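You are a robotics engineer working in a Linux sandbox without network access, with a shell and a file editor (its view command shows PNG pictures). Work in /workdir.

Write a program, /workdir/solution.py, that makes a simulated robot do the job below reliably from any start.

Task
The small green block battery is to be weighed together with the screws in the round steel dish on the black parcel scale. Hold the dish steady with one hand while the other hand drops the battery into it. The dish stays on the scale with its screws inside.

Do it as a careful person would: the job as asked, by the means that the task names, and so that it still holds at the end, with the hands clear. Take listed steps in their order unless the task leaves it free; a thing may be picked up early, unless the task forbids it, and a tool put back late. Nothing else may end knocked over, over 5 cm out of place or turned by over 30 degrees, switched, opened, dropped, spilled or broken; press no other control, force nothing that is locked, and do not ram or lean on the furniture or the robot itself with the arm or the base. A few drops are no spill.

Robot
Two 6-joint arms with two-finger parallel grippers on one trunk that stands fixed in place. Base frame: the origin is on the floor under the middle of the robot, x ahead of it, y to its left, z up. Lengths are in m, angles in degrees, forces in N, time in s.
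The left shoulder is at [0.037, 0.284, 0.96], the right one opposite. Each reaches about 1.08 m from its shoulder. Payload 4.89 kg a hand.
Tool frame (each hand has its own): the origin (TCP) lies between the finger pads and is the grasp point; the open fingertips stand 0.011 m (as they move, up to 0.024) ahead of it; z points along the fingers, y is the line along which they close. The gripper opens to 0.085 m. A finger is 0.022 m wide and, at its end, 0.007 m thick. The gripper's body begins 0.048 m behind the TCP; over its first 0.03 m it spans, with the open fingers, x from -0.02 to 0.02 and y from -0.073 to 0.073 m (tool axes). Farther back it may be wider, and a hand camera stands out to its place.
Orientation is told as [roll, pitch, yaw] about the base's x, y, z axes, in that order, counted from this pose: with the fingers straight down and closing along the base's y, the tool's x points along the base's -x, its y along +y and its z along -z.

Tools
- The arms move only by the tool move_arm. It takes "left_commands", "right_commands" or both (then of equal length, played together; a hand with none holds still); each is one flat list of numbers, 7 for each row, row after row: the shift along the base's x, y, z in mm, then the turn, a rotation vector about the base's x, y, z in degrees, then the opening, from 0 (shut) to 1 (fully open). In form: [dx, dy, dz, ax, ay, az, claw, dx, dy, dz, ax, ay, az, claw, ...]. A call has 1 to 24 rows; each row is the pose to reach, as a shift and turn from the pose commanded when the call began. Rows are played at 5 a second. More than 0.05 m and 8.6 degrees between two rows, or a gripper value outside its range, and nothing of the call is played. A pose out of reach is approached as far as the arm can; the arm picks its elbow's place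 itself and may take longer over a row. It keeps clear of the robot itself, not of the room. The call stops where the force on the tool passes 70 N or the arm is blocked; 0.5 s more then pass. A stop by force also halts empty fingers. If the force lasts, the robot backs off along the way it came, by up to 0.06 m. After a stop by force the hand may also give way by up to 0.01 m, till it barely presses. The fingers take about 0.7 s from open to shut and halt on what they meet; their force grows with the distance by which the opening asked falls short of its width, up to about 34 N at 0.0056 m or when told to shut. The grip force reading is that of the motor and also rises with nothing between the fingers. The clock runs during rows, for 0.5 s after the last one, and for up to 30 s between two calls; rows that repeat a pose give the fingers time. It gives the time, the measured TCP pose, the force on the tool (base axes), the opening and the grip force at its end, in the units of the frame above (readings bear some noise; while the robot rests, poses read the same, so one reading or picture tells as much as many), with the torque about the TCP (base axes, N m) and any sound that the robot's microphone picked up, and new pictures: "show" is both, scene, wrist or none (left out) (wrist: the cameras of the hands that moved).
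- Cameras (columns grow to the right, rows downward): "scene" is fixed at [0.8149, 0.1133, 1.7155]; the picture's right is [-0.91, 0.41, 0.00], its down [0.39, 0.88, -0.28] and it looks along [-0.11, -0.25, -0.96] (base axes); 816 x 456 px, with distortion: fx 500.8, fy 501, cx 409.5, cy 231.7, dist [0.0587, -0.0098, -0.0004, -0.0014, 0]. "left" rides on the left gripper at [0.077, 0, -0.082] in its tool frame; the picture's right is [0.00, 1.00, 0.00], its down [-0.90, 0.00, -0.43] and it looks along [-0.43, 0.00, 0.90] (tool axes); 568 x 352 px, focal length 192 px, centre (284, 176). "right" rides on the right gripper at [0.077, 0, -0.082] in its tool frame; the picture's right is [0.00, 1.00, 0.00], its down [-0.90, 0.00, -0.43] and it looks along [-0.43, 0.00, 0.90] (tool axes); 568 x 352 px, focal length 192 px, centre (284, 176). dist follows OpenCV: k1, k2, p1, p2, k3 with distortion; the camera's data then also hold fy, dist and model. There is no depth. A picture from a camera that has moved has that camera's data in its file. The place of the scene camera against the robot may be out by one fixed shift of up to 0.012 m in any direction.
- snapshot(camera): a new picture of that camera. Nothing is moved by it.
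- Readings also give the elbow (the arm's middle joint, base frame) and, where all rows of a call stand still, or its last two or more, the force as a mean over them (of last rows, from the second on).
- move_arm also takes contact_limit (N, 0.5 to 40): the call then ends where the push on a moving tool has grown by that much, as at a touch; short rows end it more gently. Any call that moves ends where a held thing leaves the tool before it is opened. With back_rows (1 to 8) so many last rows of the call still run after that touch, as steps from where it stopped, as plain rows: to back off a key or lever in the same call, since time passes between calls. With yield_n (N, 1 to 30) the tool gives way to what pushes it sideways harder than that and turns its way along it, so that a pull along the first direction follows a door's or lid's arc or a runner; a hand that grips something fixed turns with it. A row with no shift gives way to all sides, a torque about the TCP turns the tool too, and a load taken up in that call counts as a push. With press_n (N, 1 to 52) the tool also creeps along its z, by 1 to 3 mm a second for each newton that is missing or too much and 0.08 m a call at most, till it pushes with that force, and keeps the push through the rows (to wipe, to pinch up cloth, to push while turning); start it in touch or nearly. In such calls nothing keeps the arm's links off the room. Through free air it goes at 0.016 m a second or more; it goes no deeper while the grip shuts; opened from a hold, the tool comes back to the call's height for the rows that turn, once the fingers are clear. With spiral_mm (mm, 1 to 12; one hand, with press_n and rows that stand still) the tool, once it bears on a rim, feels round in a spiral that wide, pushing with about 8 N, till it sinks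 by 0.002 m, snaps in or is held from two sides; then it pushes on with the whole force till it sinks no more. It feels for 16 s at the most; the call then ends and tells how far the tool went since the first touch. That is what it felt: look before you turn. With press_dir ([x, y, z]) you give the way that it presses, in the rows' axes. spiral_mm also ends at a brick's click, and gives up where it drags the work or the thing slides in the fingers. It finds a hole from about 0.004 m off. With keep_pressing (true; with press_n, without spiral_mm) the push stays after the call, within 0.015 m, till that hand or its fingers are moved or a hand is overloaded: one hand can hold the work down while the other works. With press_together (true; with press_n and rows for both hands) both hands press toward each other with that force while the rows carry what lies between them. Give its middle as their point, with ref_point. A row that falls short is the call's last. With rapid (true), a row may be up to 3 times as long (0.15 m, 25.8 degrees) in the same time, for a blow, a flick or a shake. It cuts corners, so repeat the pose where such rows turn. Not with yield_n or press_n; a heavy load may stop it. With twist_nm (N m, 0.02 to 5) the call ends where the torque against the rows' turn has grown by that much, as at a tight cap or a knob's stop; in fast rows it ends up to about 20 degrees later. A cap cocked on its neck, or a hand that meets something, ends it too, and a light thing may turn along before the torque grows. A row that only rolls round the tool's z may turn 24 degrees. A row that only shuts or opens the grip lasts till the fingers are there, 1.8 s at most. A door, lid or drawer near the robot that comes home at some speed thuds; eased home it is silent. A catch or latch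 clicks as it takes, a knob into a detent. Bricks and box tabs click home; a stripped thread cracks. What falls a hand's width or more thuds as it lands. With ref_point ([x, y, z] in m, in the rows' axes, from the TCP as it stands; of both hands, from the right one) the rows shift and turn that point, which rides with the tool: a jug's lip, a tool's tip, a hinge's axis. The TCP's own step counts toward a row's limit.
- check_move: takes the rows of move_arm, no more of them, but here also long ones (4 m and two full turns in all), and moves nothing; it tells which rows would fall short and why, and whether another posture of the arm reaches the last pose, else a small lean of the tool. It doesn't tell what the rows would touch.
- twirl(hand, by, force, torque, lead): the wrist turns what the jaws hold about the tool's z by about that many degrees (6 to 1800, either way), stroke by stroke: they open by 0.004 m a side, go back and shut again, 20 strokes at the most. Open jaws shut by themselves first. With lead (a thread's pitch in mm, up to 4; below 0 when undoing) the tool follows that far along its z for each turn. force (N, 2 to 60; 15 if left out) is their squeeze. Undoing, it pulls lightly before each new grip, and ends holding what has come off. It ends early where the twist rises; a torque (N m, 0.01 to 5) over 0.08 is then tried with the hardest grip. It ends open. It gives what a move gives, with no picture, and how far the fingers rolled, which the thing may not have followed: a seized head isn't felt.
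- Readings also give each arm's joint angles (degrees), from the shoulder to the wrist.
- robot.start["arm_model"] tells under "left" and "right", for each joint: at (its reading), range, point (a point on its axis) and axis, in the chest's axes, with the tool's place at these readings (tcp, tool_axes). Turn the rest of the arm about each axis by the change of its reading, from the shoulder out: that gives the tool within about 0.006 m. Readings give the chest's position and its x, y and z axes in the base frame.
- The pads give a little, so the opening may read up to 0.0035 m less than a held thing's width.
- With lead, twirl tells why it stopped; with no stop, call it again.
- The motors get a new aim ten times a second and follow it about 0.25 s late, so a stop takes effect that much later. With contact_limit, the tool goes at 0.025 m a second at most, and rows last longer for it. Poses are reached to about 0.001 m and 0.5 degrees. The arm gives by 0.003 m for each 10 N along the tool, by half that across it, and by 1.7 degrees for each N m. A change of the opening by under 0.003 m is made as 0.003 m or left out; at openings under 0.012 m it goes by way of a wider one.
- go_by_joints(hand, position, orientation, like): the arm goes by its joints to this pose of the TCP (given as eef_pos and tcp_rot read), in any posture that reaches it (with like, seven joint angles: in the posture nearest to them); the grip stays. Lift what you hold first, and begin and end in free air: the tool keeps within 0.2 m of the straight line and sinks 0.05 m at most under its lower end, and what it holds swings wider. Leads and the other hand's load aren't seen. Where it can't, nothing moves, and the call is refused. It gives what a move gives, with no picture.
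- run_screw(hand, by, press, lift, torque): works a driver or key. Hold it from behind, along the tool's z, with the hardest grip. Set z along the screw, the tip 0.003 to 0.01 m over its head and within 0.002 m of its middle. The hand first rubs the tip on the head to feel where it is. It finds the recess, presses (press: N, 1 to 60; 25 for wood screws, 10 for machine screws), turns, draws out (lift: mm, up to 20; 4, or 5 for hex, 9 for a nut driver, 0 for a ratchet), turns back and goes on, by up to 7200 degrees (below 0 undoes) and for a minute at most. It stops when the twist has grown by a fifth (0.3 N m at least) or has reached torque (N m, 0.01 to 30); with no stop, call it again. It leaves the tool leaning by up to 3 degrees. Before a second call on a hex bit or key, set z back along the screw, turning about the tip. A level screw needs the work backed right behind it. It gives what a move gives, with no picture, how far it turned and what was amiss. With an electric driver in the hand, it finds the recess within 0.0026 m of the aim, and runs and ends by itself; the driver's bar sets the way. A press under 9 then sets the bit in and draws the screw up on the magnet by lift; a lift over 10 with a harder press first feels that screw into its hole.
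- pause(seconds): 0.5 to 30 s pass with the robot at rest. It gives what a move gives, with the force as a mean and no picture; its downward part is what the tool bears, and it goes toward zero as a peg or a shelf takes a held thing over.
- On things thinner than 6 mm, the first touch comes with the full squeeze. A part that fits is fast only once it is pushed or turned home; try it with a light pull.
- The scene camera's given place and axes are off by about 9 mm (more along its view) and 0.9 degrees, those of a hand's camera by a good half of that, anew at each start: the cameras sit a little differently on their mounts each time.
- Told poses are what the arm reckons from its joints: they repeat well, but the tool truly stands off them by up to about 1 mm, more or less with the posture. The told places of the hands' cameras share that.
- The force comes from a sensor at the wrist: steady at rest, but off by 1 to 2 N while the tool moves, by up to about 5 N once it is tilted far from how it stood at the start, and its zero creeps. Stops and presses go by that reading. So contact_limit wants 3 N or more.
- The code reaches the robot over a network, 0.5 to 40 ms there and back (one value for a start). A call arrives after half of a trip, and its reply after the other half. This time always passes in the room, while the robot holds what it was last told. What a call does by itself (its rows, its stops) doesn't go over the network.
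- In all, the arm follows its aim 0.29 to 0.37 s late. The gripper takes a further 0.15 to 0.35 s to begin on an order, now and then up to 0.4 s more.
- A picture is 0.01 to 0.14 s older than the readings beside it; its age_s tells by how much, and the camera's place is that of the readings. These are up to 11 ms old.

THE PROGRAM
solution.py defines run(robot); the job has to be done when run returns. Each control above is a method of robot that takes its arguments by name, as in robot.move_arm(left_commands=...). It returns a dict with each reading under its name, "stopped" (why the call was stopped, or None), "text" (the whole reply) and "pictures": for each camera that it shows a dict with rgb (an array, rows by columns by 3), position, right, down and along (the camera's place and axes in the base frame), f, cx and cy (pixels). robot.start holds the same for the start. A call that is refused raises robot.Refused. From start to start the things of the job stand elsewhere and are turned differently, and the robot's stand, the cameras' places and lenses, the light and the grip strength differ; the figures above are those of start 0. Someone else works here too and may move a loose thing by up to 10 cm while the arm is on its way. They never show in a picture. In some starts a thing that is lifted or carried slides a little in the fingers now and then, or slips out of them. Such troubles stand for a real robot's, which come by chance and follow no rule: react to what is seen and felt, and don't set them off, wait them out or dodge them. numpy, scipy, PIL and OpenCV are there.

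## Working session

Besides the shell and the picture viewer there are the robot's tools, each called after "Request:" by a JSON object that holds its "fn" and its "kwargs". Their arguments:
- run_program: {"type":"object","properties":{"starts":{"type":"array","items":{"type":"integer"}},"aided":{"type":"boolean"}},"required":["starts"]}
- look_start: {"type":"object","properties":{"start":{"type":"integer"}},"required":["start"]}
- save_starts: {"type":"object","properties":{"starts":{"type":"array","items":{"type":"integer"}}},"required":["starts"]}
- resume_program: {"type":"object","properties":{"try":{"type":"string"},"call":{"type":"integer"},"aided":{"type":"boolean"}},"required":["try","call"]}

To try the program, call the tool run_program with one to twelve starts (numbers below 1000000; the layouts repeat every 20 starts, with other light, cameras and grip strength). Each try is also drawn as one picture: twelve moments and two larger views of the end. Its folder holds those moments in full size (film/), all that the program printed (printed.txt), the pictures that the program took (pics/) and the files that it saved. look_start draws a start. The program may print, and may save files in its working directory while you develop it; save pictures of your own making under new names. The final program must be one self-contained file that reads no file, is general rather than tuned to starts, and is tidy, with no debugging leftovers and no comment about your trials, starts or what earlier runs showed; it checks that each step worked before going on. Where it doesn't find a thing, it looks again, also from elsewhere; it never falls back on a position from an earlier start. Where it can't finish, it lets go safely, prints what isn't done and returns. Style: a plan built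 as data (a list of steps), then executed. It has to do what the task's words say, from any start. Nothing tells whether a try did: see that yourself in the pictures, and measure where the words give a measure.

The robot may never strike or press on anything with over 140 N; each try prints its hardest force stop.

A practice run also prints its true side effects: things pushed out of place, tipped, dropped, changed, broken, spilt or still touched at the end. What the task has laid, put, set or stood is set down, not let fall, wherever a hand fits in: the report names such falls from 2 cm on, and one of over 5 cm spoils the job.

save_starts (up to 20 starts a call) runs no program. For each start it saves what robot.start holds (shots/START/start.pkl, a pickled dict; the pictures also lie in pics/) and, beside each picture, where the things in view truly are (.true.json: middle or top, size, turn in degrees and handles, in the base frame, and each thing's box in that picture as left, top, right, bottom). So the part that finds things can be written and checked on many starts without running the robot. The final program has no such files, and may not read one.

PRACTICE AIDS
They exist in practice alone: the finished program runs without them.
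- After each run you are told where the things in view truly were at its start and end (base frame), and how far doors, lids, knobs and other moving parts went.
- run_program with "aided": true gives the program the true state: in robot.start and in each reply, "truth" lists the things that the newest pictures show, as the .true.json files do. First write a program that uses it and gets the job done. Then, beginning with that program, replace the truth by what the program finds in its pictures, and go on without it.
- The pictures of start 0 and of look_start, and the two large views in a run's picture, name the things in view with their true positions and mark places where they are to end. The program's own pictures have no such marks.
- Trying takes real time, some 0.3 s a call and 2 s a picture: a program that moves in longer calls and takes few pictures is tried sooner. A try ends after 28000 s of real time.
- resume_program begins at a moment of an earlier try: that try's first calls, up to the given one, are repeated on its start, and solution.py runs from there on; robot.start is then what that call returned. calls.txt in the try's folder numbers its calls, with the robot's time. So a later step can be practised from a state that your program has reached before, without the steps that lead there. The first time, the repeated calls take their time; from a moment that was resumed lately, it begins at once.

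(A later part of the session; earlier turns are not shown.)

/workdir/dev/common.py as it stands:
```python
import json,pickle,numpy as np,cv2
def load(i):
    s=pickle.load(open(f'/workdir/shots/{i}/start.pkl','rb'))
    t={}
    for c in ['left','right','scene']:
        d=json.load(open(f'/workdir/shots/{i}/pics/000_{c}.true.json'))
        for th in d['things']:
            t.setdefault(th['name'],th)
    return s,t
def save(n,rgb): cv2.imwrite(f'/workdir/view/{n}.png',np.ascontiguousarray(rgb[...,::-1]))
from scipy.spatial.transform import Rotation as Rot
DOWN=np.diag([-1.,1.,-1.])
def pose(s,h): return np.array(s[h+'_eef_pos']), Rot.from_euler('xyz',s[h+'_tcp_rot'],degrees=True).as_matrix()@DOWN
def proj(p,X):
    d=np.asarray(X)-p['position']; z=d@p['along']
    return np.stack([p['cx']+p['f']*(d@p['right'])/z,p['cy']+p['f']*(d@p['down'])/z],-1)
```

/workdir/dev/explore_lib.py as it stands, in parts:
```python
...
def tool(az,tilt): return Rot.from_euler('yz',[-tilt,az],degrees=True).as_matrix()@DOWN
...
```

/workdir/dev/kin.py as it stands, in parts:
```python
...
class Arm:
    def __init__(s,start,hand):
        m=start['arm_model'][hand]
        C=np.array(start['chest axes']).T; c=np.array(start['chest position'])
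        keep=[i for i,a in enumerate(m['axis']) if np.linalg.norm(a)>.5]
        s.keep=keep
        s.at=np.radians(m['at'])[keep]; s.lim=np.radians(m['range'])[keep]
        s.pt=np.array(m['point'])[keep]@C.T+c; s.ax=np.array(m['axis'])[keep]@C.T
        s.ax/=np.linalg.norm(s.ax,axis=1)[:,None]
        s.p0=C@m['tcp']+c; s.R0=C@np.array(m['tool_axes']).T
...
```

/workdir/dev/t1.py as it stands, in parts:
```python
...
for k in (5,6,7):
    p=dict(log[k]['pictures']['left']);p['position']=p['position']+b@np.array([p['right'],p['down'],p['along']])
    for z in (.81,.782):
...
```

View /workdir/view/a.png

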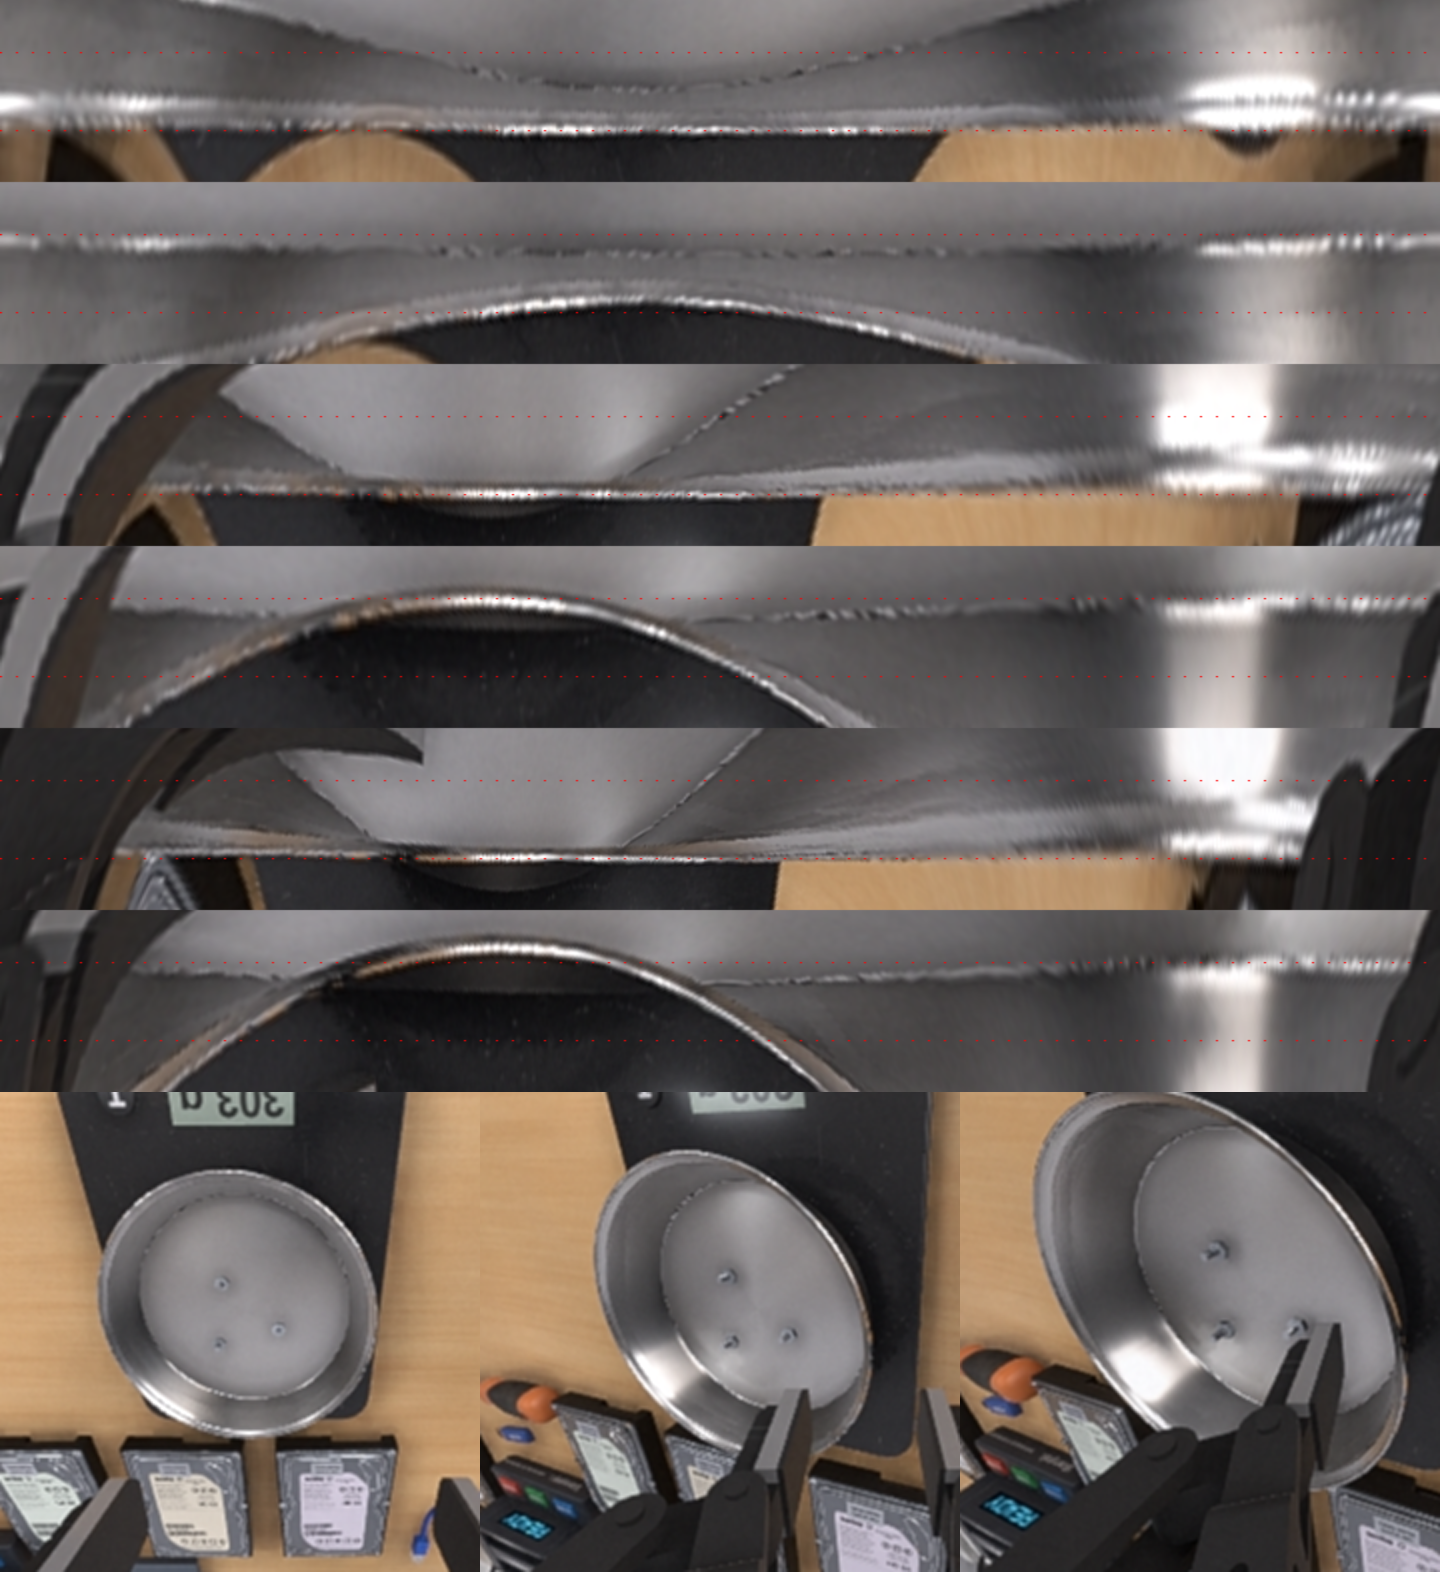

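```bash
cd /workdir/dev; cat > main.py <<'E'
"""One hand steadies the steel dish on the scale while the other drops the block battery into it.

Lengths are in metres and angles in degrees, in the robot's base frame unless a name says otherwise.
"""
from functools import cached_property, lru_cache
from itertools import product
from typing import Callable, NamedTuple

import cv2
import numpy as np
from scipy.ndimage import map_coordinates, maximum_filter, median_filter
from scipy.optimize import least_squares
from scipy.spatial import cKDTree
from scipy.spatial.transform import Rotation

UP = np.array([0.0, 0.0, 1.0])
FINGERS_DOWN = np.diag([-1.0, 1.0, -1.0])
FULL_OPENING = 0.085

# The things. The desk's height only seeds the search; the dish's rim then gives the real one.
USUAL_DESK_HEIGHT = 0.75
RIM_RADIUS = 0.075
FLOOR_RADIUS = 0.0625
RIM_OVER_FLOOR = 0.028
RIM_OVER_DESK = 0.060
WALL_FLARE = 20
SCREW_RADIUS = 0.004
CLUTTER_HEIGHT = 0.03
BATTERY_UPRIGHT = (0.026, 0.0175, 0.045)
BATTERY_POSTURES = (BATTERY_UPRIGHT, (0.047, 0.026, 0.0175), (0.047, 0.0175, 0.026))

# The handling.
PINCH_OPENING = 0.036
FINGER_ROOM = 0.014
RELEASE_ROOM = 0.007
HOVER = 0.06
CARRY_OVER_RIM = 0.025
DROP_HEIGHT = 0.003


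class Setback(Exception):
    """A step did not work."""


# ---------------------------------------------------------------- geometry

def turn(axis, degrees):
    return Rotation.from_rotvec(np.radians(degrees) * np.asarray(axis, float)).as_matrix()


def heading(degrees):
    angle = np.radians(degrees)
    return np.stack([np.cos(angle), np.sin(angle), 0 * angle], -1)


def leaning(azimuth, tilt):
    """Tool axes with the fingers tilted forward along an azimuth and closing level across it."""
    return turn(UP, azimuth) @ turn([0, 1, 0], -tilt) @ FINGERS_DOWN


def flat_distance(a, b):
    return np.linalg.norm((np.asarray(a) - b)[..., :2], axis=-1)


def lattice(*axes):
    return np.stack(np.meshgrid(*axes, indexing="ij"), -1).reshape(-1, len(axes))


def ramp(value, low, high):
    return np.clip((value - low) / (high - low), 0, 1)


class Pose(NamedTuple):
    point: np.ndarray
    axes: np.ndarray

    def shifted(self, shift):
        return Pose(self.point + shift, self.axes)

    def backed(self, distance):
        return self.shifted(-distance * self.axes[:, 2])

    def at_height(self, z):
        return self.shifted((z - self.point[2]) * UP)

    def to_base(self, points):
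        return self.point + np.asarray(points) @ self.axes.T

    def turn_to(self, other):
        return Rotation.from_matrix(other.axes @ self.axes.T).as_rotvec(degrees=True)

    def steps_to(self, other, step, step_turn=7.0):
        shift, spin = other.point - self.point, self.turn_to(other)
        count = max(1, int(np.ceil(max(np.linalg.norm(shift) / step, np.linalg.norm(spin) / step_turn))))
        return [Pose(self.point + shift * k / count, turn(spin, k / count) @ self.axes)
                for k in range(1, count + 1)]


class Block(NamedTuple):
    """The battery as a level box: its size is along its yaw, across it, and upward."""
    centre: np.ndarray
    yaw: float
    size: tuple

    @property
    def foot(self):
        return self.centre[2] - self.size[2] / 2

    def corners(self):
        along, across = heading(self.yaw), heading(self.yaw + 90)
        return self.centre + (lattice(*[(-0.5, 0.5)] * 3) * self.size) @ np.array([along, across, UP])


def fingertip_reach(opening):
    """How far the fingertips stand ahead of the TCP; they swing forward as they shut."""
    return np.sqrt(0.0575 ** 2 - (opening / 2 - 0.0055) ** 2) - 0.033


def finger_boxes(opening):
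    """Pads, finger backs, knuckles and links as (x, y, z) ranges in the tool frame."""
    tip, gap = fingertip_reach(opening), opening / 2
    parts = [(0.011, gap, gap + 0.0075, tip - 0.0375, tip),
             (0.008, gap + 0.0075, gap + 0.013, tip - 0.0375, tip - 0.010),
             (0.017, gap + 0.002, gap + 0.031, tip - 0.057, tip - 0.038),
             (0.020, 0.0, 0.072, -0.090, tip - 0.057)]
    return [((-x, x), (side * y0, side * y1), (z0, z1)) for x, y0, y1, z0, z1 in parts for side in (-1, 1)]


@lru_cache(maxsize=None)
def hand_points(opening):
    """Points all over the hand, with its body, cable box and camera, in the tool frame."""
    body = [((-0.04, 0.04), (-0.04, 0.04), (-0.29, -0.078)),
            ((-0.07, -0.04), (-0.02, 0.02), (-0.135, -0.09)),
            ((0.066, 0.1), (-0.014, 0.014), (-0.112, -0.076))]
    spaced = [(box, 0.008) for box in finger_boxes(opening)] + [(box, 0.017) for box in body]
    return np.vstack([lattice(*[np.linspace(a, b, 2 + int(abs(b - a) / step)) for a, b in box])
                      for box, step in spaced])


def distance_to_dish(points, rim):
    """Distance of points from the dish's wall; rim is the middle of its top."""
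    spot = np.stack([flat_distance(points, rim), points[:, 2] - rim[2]], -1)
    top = np.array([RIM_RADIUS - 0.002, 0.0])
    wall = np.array([FLOOR_RADIUS, -RIM_OVER_FLOOR]) - top
    nearest = top + np.clip((spot - top) @ wall / (wall @ wall), 0, 1.5)[:, None] * wall
    return np.linalg.norm(spot - nearest, axis=1).min() - 0.003


class Reach:
    """How much an arm has to spare, before its elbow is straight, at a pose of the tool."""

    def __init__(self, start, hand):
        model = start["arm_model"][hand]
        chest = np.array(start["chest axes"])
        point = np.array(model["point"]) @ chest + start["chest position"]
        tcp = np.array(model["tcp"]) @ chest + start["chest position"]
        sideways, outward, upward = (np.array(model["axis"]) @ chest)[[1, 5, 6]]
        links = np.diff(point[[1, 3, 4]], axis=0)
        self.base = point[0]
        self.length = np.linalg.norm(np.cross(links, sideways), axis=1).sum()
        self.offset = (point[5] - point[0]) @ sideways
        self.wrist = abs((point[6] - point[5]) @ outward)
        self.hand = abs((tcp - point[5]) @ upward)

    def azimuth(self, point):
        return np.degrees(np.arctan2(*(point - self.base)[1::-1]))

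    def spare(self, pose):
        wrist = pose.point - self.hand * pose.axes[:, 2] - self.base
        swing = np.arctan2(wrist[..., 1], wrist[..., 0]) - np.arcsin(self.offset / flat_distance(wrist, 0))
        sideways = heading(np.degrees(swing) + 90)
        outward = np.cross(pose.axes[:, 2], sideways)
        outward /= np.linalg.norm(outward, axis=-1, keepdims=True)
        return self.length - np.linalg.norm(wrist - self.wrist * outward - self.offset * sideways, axis=-1)


def reach_cost(spare):
    return np.where(spare < 0.005, np.inf, 6 * ramp(spare, 0.03, 0.0) ** 2)


# ---------------------------------------------------------------- seeing

def sample(image, pixels):
    return map_coordinates(image, [pixels[..., 1], pixels[..., 0]], order=1, mode="nearest")


class View:
    """A picture with its camera; that of a hand also knows the hand's pose and opening."""

    def __init__(self, picture, tool=None, opening=None):
        self.rgb, self.tool, self.opening = picture["rgb"], tool, opening
        self.axes = np.array([picture["right"], picture["down"], picture["along"]])
        self.told_position = np.array(picture["position"])
        self.position = self.told_position
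        self.focal = np.array([picture["f"], picture.get("fy", picture["f"])])
        self.middle = np.array([picture["cx"], picture["cy"]]) - 0.5
        self.radial = picture.get("dist", (0.0, 0.0))[:2]

    def remount(self, shift):
        self.position = self.told_position + shift @ self.axes

    def stretch(self, rays):
        squared = np.minimum((rays ** 2).sum(-1, keepdims=True), 2.0)
        return 1 + self.radial[0] * squared + self.radial[1] * squared ** 2

    def project(self, points):
        local = (points - self.position) @ self.axes.T
        rays = local[..., :2] / np.maximum(local[..., 2:], 0.004)
        return rays * self.stretch(rays) * self.focal + self.middle

    def on_plane(self, pixel, z):
        """The point at height z that a pixel shows, or None if it looks too flat for that."""
        ray = (pixel - self.middle) / self.focal
        way = np.append(ray / self.stretch(ray), 1.0) @ self.axes
        return self.position + way * (z - self.position[2]) / way[2] if way[2] < -0.15 else None

    def pixel_size(self, point):
        return (point - self.position) @ self.axes[2] / self.focal[0]

    @cached_property
    def light(self):
        return np.log(self.rgb.mean(2, dtype=np.float32) + 15)

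    @cached_property
    def tint(self):
        """Green over red and green over blue, counted from the desk's wood to undo a colour cast."""
        red, green, blue = cv2.split(np.log(cv2.GaussianBlur(self.rgb.astype(np.float32), (0, 0), 0.6) + 8))
        over_red, over_blue = green - red, green - blue
        wood = (over_red < 0.02) & (over_blue > 0.15) & (green > 4.3)
        if wood.mean() < 0.02:
            return over_red + 0.19, over_blue - 0.3
        return over_red - np.median(over_red[wood]), over_blue - np.median(over_blue[wood])

    @cached_property
    def green(self):
        return ramp(self.tint[0], 0.16, 0.32) * ramp(self.tint[1], -0.22, -0.1) * self.unhidden

    @cached_property
    def wood(self):
        return ((abs(self.tint[0]) < 0.13) & (abs(self.tint[1]) < 0.17) & (self.light > 4.2)).astype(np.float32)

    @cached_property
    def unhidden(self):
        """1 where the picture shows the room, 0 on its border and on the camera's own fingers."""
        mask = np.pad(np.ones(np.subtract(self.light.shape, 2), np.uint8), 1)
        for box in finger_boxes(self.opening) if self.tool else ():
            outline = cv2.convexHull(self.project(self.tool.to_base(lattice(*box))).round().astype(np.int32))
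            cv2.fillConvexPoly(mask, outline, 0)
        return mask.astype(np.float32)


# Edges of a finger pad in mm from the middle of its gap: start, end, the brighter side, samples.
PAD_EDGES = (((11, 1.8, 6), (11, 1.8, -24), (0, 1, 0), 10),
             ((11, 7.1, -12), (11, 7.1, -24), (0, -1, 0), 5),
             ((10, 1, 9), (10, 6, 9), (0, 0, 1), 4),
             ((11, 2.5, -26.4), (11, 6.5, -26.4), (0, 0, 1), 5),
             ((6, 0, 10.2), (-6, 0, 10.2), (0, 0, 1), 8),
             ((-10, 0, 5), (-10, 0, -23), (-1, 0, 0), 10))


def pad_contrast(view, shifts, blur):
    """How well the open pads' edges fit the picture for each shift of the camera on its mount."""
    points, normals = [], []
    for (first, last, brighter, count), side in product(PAD_EDGES, (-1, 1)):
        marks = np.array([first, last, np.add(first, brighter)]) / 1000 + [0, view.opening / 2, 0]
        marks = view.tool.to_base(marks * [1, side, 1])
        along, outward = view.project(marks[1:]) - view.project(marks[0])
        normal = outward - along * (outward @ along) / (along @ along)
        points += list(np.linspace(marks[0], marks[1], count))
        normals += [blur * normal / np.linalg.norm(normal)] * count
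    pixels = view.project(np.array(points) - (shifts @ view.axes)[:, None])
    light = cv2.GaussianBlur(view.light, (0, 0), 0.7 * blur)
    return np.tanh((sample(light, pixels + normals) - sample(light, pixels - normals)) / 0.35).mean(1)


def mount_shift(views):
    """Where a hand's camera really sits, in its own axes, from views of its wide-open fingers."""
    best = np.zeros(3)
    for step, count, blur in ((0.0012, 13, 1.5), (0.0003, 5, 1.0)):
        shifts = best + lattice(*[np.arange(-count, count + 1) * step] * 3) * [1, 1, 1.8]
        best = shifts[np.argmax(sum(pad_contrast(view, shifts, blur) for view in views))]
    return best


def rim_contrast(view, centres, blur, count=90):
    """Per centre, the share of a rim round it where steel gives way to something dark or wooden."""
    pixels = view.project(centres[:, None] + RIM_RADIUS * heading(np.arange(count) * 360 / count))
    outward = pixels - view.project(centres)[:, None]
    outward *= blur / (np.linalg.norm(outward, axis=-1, keepdims=True) + 1e-9)
    falls = []
    for image in (view.light, 0.8 * (view.tint[0] - view.tint[1])):
        image = cv2.GaussianBlur(image, (0, 0), 0.7 * blur)
        falls.append(sample(image, pixels - outward) - sample(image, pixels + outward))
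    seen = sample(view.unhidden, pixels)
    return (np.tanh(np.maximum(*falls) / 0.3) * seen).sum(1) / np.maximum(seen.sum(1), 0.7 * count)


def spot_dish(view, height):
    """Likely places of the dish's rim in one view, as (likeness, middle), the best first."""
    xs, ys = np.arange(0.55, 1.25, 0.006), np.arange(-0.6, 0.6, 0.006)
    centres = lattice(xs, ys, [height])

    def share(image, radii):
        pixels = view.project(centres[:, None] + np.vstack([r * heading(np.arange(0, 360, 30)) for r in radii]))
        seen = sample(view.unhidden, pixels)
        return (sample(image, pixels) * seen).sum(1) / (seen.sum(1) + 1)

    steel = ramp(view.light, 4.2, 4.6) * (1 - view.wood)
    likeness = (rim_contrast(view, centres, 1.8, 36) * share(steel, (0.02, 0.045))
                * ramp(share(view.wood, (0.13, 0.17)), 0.05, 0.25))
    peaks = maximum_filter(likeness.reshape(len(xs), -1), 25).ravel() == likeness
    found = [(likeness[i], centres[i]) for i in np.flatnonzero(peaks & (likeness > 0.25))]
    return sorted(found, key=lambda item: -item[0])


def fit_rim(views, guess, sideways, upward):
    """The rim's middle within so far of a guess, and how well it fits the newest view."""
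    best = guess
    for step, blur in ((0.003, 2.5), (0.001, 1.3), (0.0004, 1.0)):
        flat, high = (np.arange(-round(span / step), round(span / step) + 1) * step for span in (sideways, upward))
        centres = best + lattice(flat, flat, high)
        scores = np.array([rim_contrast(view, centres, blur) for view in views])
        index = scores.sum(0).argmax()
        best, sideways, upward = centres[index], 1.6 * step, min(upward, 2 * step)
    return best, rim_contrast(views[-1], best[None], 1.5)[0]


def find_screws(view, rim):
    """Places of the small things on the dish's smooth floor, from its middle."""
    ticks = np.arange(-60, 61) * 0.001
    offsets = lattice(ticks, ticks, [0.0])
    pixels = view.project(rim + offsets + (0.005 - RIM_OVER_FLOOR) * UP)
    floor = sample(cv2.GaussianBlur(view.light, (0, 0), 0.6), pixels).reshape(len(ticks), -1)
    speckle = cv2.GaussianBlur(abs(floor - median_filter(floor, 13)), (0, 0), 2.0)
    inside = flat_distance(offsets, 0) < FLOOR_RADIUS - 0.014
    peaks = (maximum_filter(speckle, 11) == speckle).ravel() & inside
    speckle = speckle.ravel()
    return offsets[peaks & (speckle > max(3 * np.median(speckle[inside]), 0.3 * speckle[inside].max()))]


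def spot_battery(view, height):
    """Green patches of about the battery's size, as (likeness, place at that height)."""
    green = view.green > 0.5
    count, labels = cv2.connectedComponents(cv2.dilate(green.astype(np.uint8), np.ones((5, 5), np.uint8)))
    found = []
    for label in range(1, count):
        pixels = np.argwhere((labels == label) & green)[:, ::-1]
        place = view.on_plane(pixels.mean(0), height)
        if place is None or len(pixels) < 12:
            continue
        scale = view.pixel_size(place)
        length = (max(cv2.minAreaRect(pixels.astype(np.float32))[1]) + 1) * scale
        area = len(pixels) * scale ** 2
        around = view.project(place + 0.04 * heading(np.arange(0, 360, 15)))
        likeness = (ramp(area, 1e-4, 3.5e-4) * ramp(area, 6e-3, 3e-3) * ramp(length, 0.12, 0.075)
                    * (0.5 + 0.5 * sample(view.wood, around).mean()))
        if likeness > 0.1:
            found.append((likeness, place))
    return found


class Patch:
    """The green of one view round a place, to be compared with a block's outline."""

    def __init__(self, view, place):
        self.view, self.unit = view, max(0.0016 / view.pixel_size(place), 1.0)
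        ticks = np.arange(-30, 31) * self.unit
        pixels = view.project(place) + lattice(ticks, ticks)
        self.pixels = pixels[sample(view.unhidden, pixels) > 0.99]
        self.green = sample(cv2.GaussianBlur(view.green, (0, 0), 0.5 * self.unit), self.pixels)

    def cover(self, block):
        corners = self.view.project(block.corners())
        outline = corners[cv2.convexHull(corners.astype(np.float32), returnPoints=False).ravel()]
        sides = np.roll(outline, -1, 0) - outline
        normals = sides[:, ::-1] * [1, -1] / (np.linalg.norm(sides, axis=1, keepdims=True) + 1e-9)
        outside = (normals @ self.pixels.T - (normals * outline).sum(1, keepdims=True)).max(0)
        return ramp(outside / self.unit, 1, -1)

    def overlap(self, block):
        cover = self.cover(block)
        return np.minimum(cover, self.green).sum() / (np.maximum(cover, self.green).sum() + 1)


def fit_battery(views, place, desk, starts=None):
    """The block whose outline best matches the views round a place, and how well in the newest."""
    patches = [Patch(view, place) for view in views]
    if starts is None:
        pixel = views[-1].project(place)
        starts = [Block(views[-1].on_plane(pixel, desk + size[2] / 2), yaw, size)
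                  for size in BATTERY_POSTURES for yaw in range(0, 180, 45)]
    fits = []
    for start in starts:
        def block(change, start=start):
            return Block(start.centre + change[:3] / 1000, start.yaw + 3 * change[3], start.size)

        def misfit(change, block=block):
            trial = block(change)
            lift = trial.foot - desk
            prior = np.tanh(lift / 0.006) + min(lift, 0) / 0.003
            return np.concatenate([patch.cover(trial) - patch.green for patch in patches] + [[prior]])

        result = least_squares(misfit, np.zeros(4), method="lm", ftol=1e-3, max_nfev=120)
        fits.append((result.cost, block(result.x)))
    best = min(fits, key=lambda fit: fit[0])[1]
    return best, patches[-1].overlap(best)


# ---------------------------------------------------------------- moving

class Hand:
    """One arm with its gripper and camera."""

    def __init__(self, robot, name):
        self.robot, self.name = robot, name
        self.side = 1 if name == "left" else -1
        self.reach = Reach(robot.start, name)
        self.reading, self.asked_opening = robot.start, FULL_OPENING
        self.mount, self.open_views = np.zeros(3), []
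        self.first_view = self.view_of(robot.start)

    @property
    def pose(self):
        rotation = Rotation.from_euler("xyz", self.reading[f"{self.name}_tcp_rot"], degrees=True)
        return Pose(np.array(self.reading[f"{self.name}_eef_pos"]), rotation.as_matrix() @ FINGERS_DOWN)

    @property
    def opening(self):
        return self.reading[f"{self.name}_opening"]

    def view_of(self, reading):
        """The camera's view; the first two with open fingers also tell where the camera sits."""
        self.reading = reading
        view = View(reading["pictures"][self.name], self.pose, self.opening)
        if self.opening > FULL_OPENING - 0.001 and len(self.open_views) < 2:
            self.open_views.append(View(reading["pictures"][self.name], self.pose, self.opening))
            self.mount = mount_shift(self.open_views)
        view.remount(self.mount)
        return view

    def look(self):
        return self.view_of(self.robot.snapshot(camera=self.name))

    def move(self, *path, opening=None, step=0.035, **limits):
        """Go through the poses in turn. Tells whether that ended without a stop."""
        if opening is not None:
            self.asked_opening = min(opening, FULL_OPENING)
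        poses = [self.pose]
        for goal in path:
            poses += poses[-1].steps_to(goal, step)
        poses = poses[1:] + poses[-1:]
        for first in range(0, len(poses), 24):
            here = self.pose
            rows = [[*(pose.point - here.point) * 1000, *here.turn_to(pose), self.asked_opening / FULL_OPENING]
                    for pose in poses[first:first + 24]]
            commands = {f"{self.name}_commands": np.ravel(rows).round(3).tolist()}
            self.reading = self.robot.move_arm(**commands, show="none", **limits)
            if self.reading["stopped"]:
                return False
        return True

    def go(self, *path, **options):
        """Like move, where nothing may be in the way."""
        if not self.move(*path, **options):
            raise Setback(f"the {self.name} hand was stopped: {self.reading['stopped']}")
        if np.linalg.norm(self.pose.point - path[-1].point) > 0.008:
            raise Setback(f"the {self.name} hand fell short of its goal")

    def grip(self, opening):
        self.move(opening=opening)

    def holds(self, width, tolerance):
        return self.asked_opening == 0 and abs(self.opening - width) < tolerance

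    def viewpoint(self, target, in_tool, azimuth):
        """The most upright pose in easy reach that has the target at this place in the tool frame."""
        for further, tilt in product((0.0, 0.05, 0.1, 0.2), range(0, 45, 5)):
            axes = leaning(azimuth, tilt)
            pose = Pose(target - axes @ in_tool - further * heading(azimuth), axes)
            if self.reach.spare(pose) > 0.015:
                return pose
        raise Setback(f"the {self.name} hand can't get near enough to look")


# ---------------------------------------------------------------- choosing poses

class Grasp(NamedTuple):
    pose: Pose
    azimuth: float
    width: float
    battery: Block


class Planner:
    """Chooses where the picking hand takes the battery and where it lets it go."""

    def __init__(self, picker, holder, rim, screws):
        self.reach, self.rim, self.screws = picker.reach, rim, screws
        self.desk = rim[2] - RIM_OVER_DESK
        self.other_hand = cKDTree(holder.pose.to_base(hand_points(0.005)))

    def crowding_cost(self, poses, opening):
        """Grows as the hand nears the dish, the other hand or the desk; infinite if it would touch."""
        points = np.vstack([pose.to_base(hand_points(round(opening, 3))) for pose in poses])
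        to_dish = distance_to_dish(points, self.rim)
        to_hand = self.other_hand.query(points[::3], distance_upper_bound=0.05)[0].min()
        if to_dish < 0.002 or to_hand < 0.012 or points[:, 2].min() < self.desk + 0.002:
            return np.inf
        return 3 * ramp(to_dish, 0.01, 0.0) ** 2 + 3 * ramp(to_hand, 0.04, 0.0) ** 2

    def clutter_cost(self, pose, opening, view):
        """Grows as the hand comes down low over anything but bare desk."""
        points = pose.to_base(hand_points(round(opening, 3)))
        depth = ramp(points[:, 2], self.desk + CLUTTER_HEIGHT, self.desk)
        pixels = view.project(points * [1, 1, 0] + self.desk * UP)
        taken = ramp(sample(view.wood, pixels) + sample(view.green, pixels), 0.8, 0.2) * sample(view.unhidden, pixels)
        return 4 * np.tanh((depth * taken).sum() / 5)

    def grasps(self, battery):
        """Every way to take the battery by two of its sides, with what speaks against it."""
        outward = self.reach.azimuth(battery.centre)
        aim = battery.centre + max(battery.size[2] / 2 - 0.012, 0) * UP
        for quarter, skew, tilt, short in product(range(4), (0, -10, 10), range(0, 60, 5), (0.007, 0.016)):
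            off = (battery.yaw + 90 * quarter + skew - outward + 180) % 360 - 180
            if abs(off) > 80:
                continue
            width = battery.size[1 - quarter % 2]
            pose = Pose(aim, leaning(outward + off, tilt)).backed(short)
            lowest = pose.to_base(hand_points(width))[:, 2].min()
            pose = pose.shifted(max(battery.foot + 0.004 - lowest, 0) * UP)
            cost = (tilt / 25 + (off / 50) ** 2 + abs(skew) / 6 + 40 * width + 60 * short
                    + reach_cost(self.reach.spare(pose)))
            if np.isfinite(cost):
                yield float(cost), Grasp(pose, outward + off, width, battery)

    def choose_grasp(self, battery, view):
        best_cost, best = np.inf, None
        for cost, grasp in sorted(self.grasps(battery), key=lambda item: item[0]):
            if cost >= best_cost:
                break
            opening = grasp.width + 2 * FINGER_ROOM
            cost += self.crowding_cost([grasp.pose.backed(back) for back in (0, 0.015, 0.03, HOVER)], opening)
            cost += self.clutter_cost(grasp.pose, opening, view)
            if cost < best_cost:
                cost += self.choose_release(grasp)[0]
            if cost < best_cost:
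                best_cost, best = cost, grasp
        if best is None:
            raise Setback("no grasp of the battery is in reach")
        return best

    def floor_room(self, spots, yaw, size):
        """The gap that the battery leaves to the screws and the wall at these spots from the middle."""
        axes, half = heading(np.array([yaw, yaw + 90])), np.array(size[:2]) / 2
        room = FLOOR_RADIUS - 0.002 - np.linalg.norm(abs(spots @ axes.T) + half, axis=1)
        for screw in self.screws:
            beyond = np.maximum(abs((screw - spots) @ axes.T) - half, 0)
            room = np.minimum(room, np.linalg.norm(beyond, axis=1) - SCREW_RADIUS)
        return room

    def choose_release(self, grasp):
        """The cost and pose of letting go, with the battery as level as it stood, over a free spot."""
        battery, ticks = grasp.battery, np.arange(-0.048, 0.049, 0.002)
        spots = lattice(ticks, ticks, [0.0])
        spots = spots[flat_distance(spots, 0) < 0.049]
        middle = self.rim + (battery.size[2] / 2 - RIM_OVER_FLOOR + DROP_HEIGHT) * UP
        best_cost, best = np.inf, None
        for off in (0, -15, 15, -30, 30):
            swing = self.reach.azimuth(self.rim) + off - grasp.azimuth
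            rotation = turn(UP, swing)
            poses = Pose(middle + spots + rotation @ (grasp.pose.point - battery.centre), rotation @ grasp.pose.axes)
            room = self.floor_room(spots, battery.yaw + swing, battery.size)
            costs = (reach_cost(self.reach.spare(poses)) + 4 * np.maximum(1 - room / 0.012, 0) ** 2
                     + 10 * flat_distance(spots, 0) + abs(off) / 60)
            for index, higher in product(np.argsort(costs)[[0, 5, 20]], (0.0, 0.008, 0.016, 0.03)):
                cost = costs[index] + 200 * higher
                if cost < best_cost:
                    pose = Pose(poses.point[index] + higher * UP, poses.axes)
                    cost += self.crowding_cost([pose, pose.shifted(0.04 * UP)], grasp.width + 2 * RELEASE_ROOM)
                if cost < best_cost:
                    best_cost, best = cost, pose
        return best_cost, best


# ---------------------------------------------------------------- the job

class Job:
    """What is known of the things, and the steps that work on them."""

    def __init__(self, robot):
        self.robot = robot
        self.hands = [Hand(robot, "left"), Hand(robot, "right")]
        self.holder, self.picker = self.hands
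        self.desk = USUAL_DESK_HEIGHT
        self.rim = self.dish_view = self.screws = self.planner = None
        self.battery = self.battery_views = self.grasp = self.release = None
        self.battery_in_dish = False

    def scene(self):
        return View(self.robot.snapshot(camera="scene")["pictures"]["scene"])

    def travel(self, hand, goal, **options):
        """Go to a pose, first rising clear of the things on the desk."""
        here, clear = hand.pose, self.desk + 0.11
        rise = [here.at_height(clear)] if here.point[2] < clear - 0.01 else []
        hand.go(*rise, goal, **options)

    def outlooks(self, hand):
        """Views of the desk from where the hand is, and then from further places."""
        yield [self.scene(), hand.look()]
        for x, y in ((0.9, 0.15), (0.85, 0.35), (1.0, 0.2), (0.75, 0.1)):
            target = np.array([x, y * hand.side, self.desk])
            self.travel(hand, hand.viewpoint(target, [0.03, 0, 0.27], hand.reach.azimuth(target)),
                        opening=FULL_OPENING)
            yield [self.scene(), hand.look()]

    def battery_spots(self, views):
        """Places in reach where the views show something like the battery, the likeliest first."""
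        found = [item for view in views for item in spot_battery(view, self.desk + 0.02)]
        found = [(likeness, place) for likeness, place in found
                 if place[0] > 0.5 and min(flat_distance(place, hand.reach.base) for hand in self.hands) < 1.1]
        return [place for _, place in sorted(found, key=lambda item: -item[0])]

    def share_the_work(self):
        """The hand on the battery's side of the dish picks, and the other one holds."""
        views = [View(self.robot.start["pictures"]["scene"])] + [hand.first_view for hand in self.hands]
        dishes, batteries = spot_dish(views[0], self.desk + RIM_OVER_DESK), self.battery_spots(views)
        if dishes and batteries and batteries[0][1] > dishes[0][1][1]:
            self.picker, self.holder = self.hands

    def find_dish(self):
        hand = self.holder
        for views in self.outlooks(hand):
            found = [item for view in views for item in spot_dish(view, self.desk + RIM_OVER_DESK)]
            for _, place in sorted(found, key=lambda item: -item[0])[:2]:
                self.travel(hand, hand.viewpoint(place, [0.035, 0, 0.145], 0), opening=FULL_OPENING)
                view = hand.look()
                rim, match = fit_rim([view], place, 0.036, 0.024)
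                if match > 0.55:
                    self.rim, self.dish_view, self.screws = rim, view, find_screws(view, rim)
                    self.desk = rim[2] - RIM_OVER_DESK
                    return
        raise Setback("the dish is not to be seen")

    def pinch_pose(self):
        """Fingers astride the wall on the holder's own side, leaning as the wall does."""
        hand = self.holder
        for around, tilt in product((0, 25, 50), range(0, 40, 5)):
            axes = turn(UP, hand.side * around) @ turn([1, 0, 0], -hand.side * WALL_FLARE) @ leaning(0, tilt)
            edge = self.rim + (RIM_RADIUS - 0.0025) * heading(hand.side * (90 + around))
            pose = Pose(edge, axes).backed(0.008)
            if min(hand.reach.spare(pose), hand.reach.spare(pose.backed(HOVER))) > 0.02:
                return pose
        raise Setback("the dish's rim is out of reach")

    def see_rim_again(self, views, upward):
        rim, match = fit_rim(views, self.rim, 0.009, upward)
        if match < 0.45 or flat_distance(rim, self.rim) > 0.008:
            raise Setback("the dish is no longer where it was")
        self.rim, self.desk = rim, rim[2] - RIM_OVER_DESK

    def hold_dish(self):
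        hand = self.holder
        hand.go(self.pinch_pose().backed(HOVER), opening=PINCH_OPENING)
        self.see_rim_again([self.dish_view, hand.look()], 0.009)
        pinch = self.pinch_pose()
        hand.go(pinch.backed(0.035))
        hand.go(pinch, contact_limit=5)
        seen_before = self.rim
        self.see_rim_again([hand.look()], 0.0)
        if flat_distance(self.rim, seen_before) > 0.002:
            hand.go(pinch.shifted(self.rim - seen_before), contact_limit=5)
        hand.grip(0.012)
        hand.grip(0)
        self.check_hold()
        self.see_rim_again([hand.look()], 0.0)
        self.planner = Planner(self.picker, hand, self.rim, self.screws)

    def check_hold(self):
        self.holder.reading = self.robot.pause(seconds=0.5)
        if not self.holder.holds(0.006, 0.005):
            raise Setback("the dish's wall is not between the fingers")

    def lies_in_dish(self, views):
        """Whether every view has the battery's green inside the dish."""
        return all(any(flat_distance(place, self.rim) < RIM_RADIUS - 0.005
                       for _, place in spot_battery(view, self.rim[2] - 0.01)) for view in views)

    def find_battery(self):
        hand = self.picker
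        for views in self.outlooks(hand):
            for place in self.battery_spots(views)[:3]:
                self.travel(hand, hand.viewpoint(place, [0.02, 0, 0.12], hand.reach.azimuth(place)),
                            opening=FULL_OPENING)
                view = hand.look()
                if self.lies_in_dish([view]) and self.lies_in_dish([self.holder.look()]):
                    self.battery_in_dish = True
                    return
                for seen in self.battery_spots([view])[:2]:
                    battery, match = fit_battery([view], seen, self.desk)
                    if match > 0.55:
                        self.battery, self.battery_views = battery, [view]
                        return
        raise Setback("the battery is not to be seen")

    def see_battery_again(self, starts=None):
        """Add a new view to the battery's fit, if it still stands where it did."""
        view = self.picker.look()
        if Patch(view, self.battery.centre).overlap(self.battery) < 0.4:
            raise Setback("the battery is no longer where it was")
        self.battery_views.append(view)
        self.battery, match = fit_battery(self.battery_views[-2:], self.battery.centre, self.desk, starts)
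        if match < 0.55:
            raise Setback("the battery is no longer as it was")

    def pick_battery(self):
        hand = self.picker
        grasp = self.planner.choose_grasp(self.battery, self.battery_views[0])
        hand.go(grasp.pose.backed(HOVER), opening=grasp.width + 2 * FINGER_ROOM)
        self.see_battery_again()
        grasp = self.planner.choose_grasp(self.battery, self.battery_views[0])
        hand.go(grasp.pose.backed(HOVER), grasp.pose.backed(0.045), opening=grasp.width + 2 * FINGER_ROOM)
        hand.go(grasp.pose, contact_limit=5)
        self.see_battery_again([self.battery])
        closing = grasp.pose.axes[:, 1]
        aside = (self.battery.centre - grasp.battery.centre) @ closing
        if abs(aside) > 0.0015:
            hand.go(grasp.pose.shifted(aside * closing), contact_limit=5)
        hand.grip(0)
        if not hand.holds(grasp.width, 0.006):
            raise Setback("the fingers did not get the battery")
        self.grasp = grasp._replace(pose=hand.pose, battery=self.battery)

    def check_load(self):
        if not self.picker.holds(self.grasp.width, 0.007):
            raise Setback("the battery slipped out of the fingers")

    def carry_battery(self):
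        hand, grasp = self.picker, self.grasp
        self.release = self.planner.choose_release(grasp)[1]
        if self.release is None:
            raise Setback("the dish is out of reach with this grasp")
        height = grasp.pose.point[2] - grasp.battery.foot + self.rim[2] + CARRY_OVER_RIM
        over_dish = self.release.at_height(height)
        hand.move(grasp.pose.at_height(height), over_dish, step=0.025)
        self.check_load()
        hand.go(over_dish)
        self.check_load()

    def drop_battery(self):
        hand = self.picker
        self.check_hold()
        touched = not hand.move(self.release, contact_limit=3)
        self.check_load()
        if touched:
            hand.move(hand.pose.shifted(0.002 * UP))
        hand.grip(hand.opening + 2 * RELEASE_ROOM)
        hand.go(hand.pose.shifted(0.02 * UP), hand.pose.shifted(0.04 * UP).backed(0.06), step=0.02)

    def see_battery_in_dish(self):
        self.battery_in_dish = self.lies_in_dish([hand.look() for hand in self.hands])
        if not self.battery_in_dish:
            raise Setback("the battery is not seen in the dish")

    def let_go(self, hand, opening):
        """Open the fingers and draw them off along their length."""
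        if hand.pose.point[2] < self.desk + 0.11:
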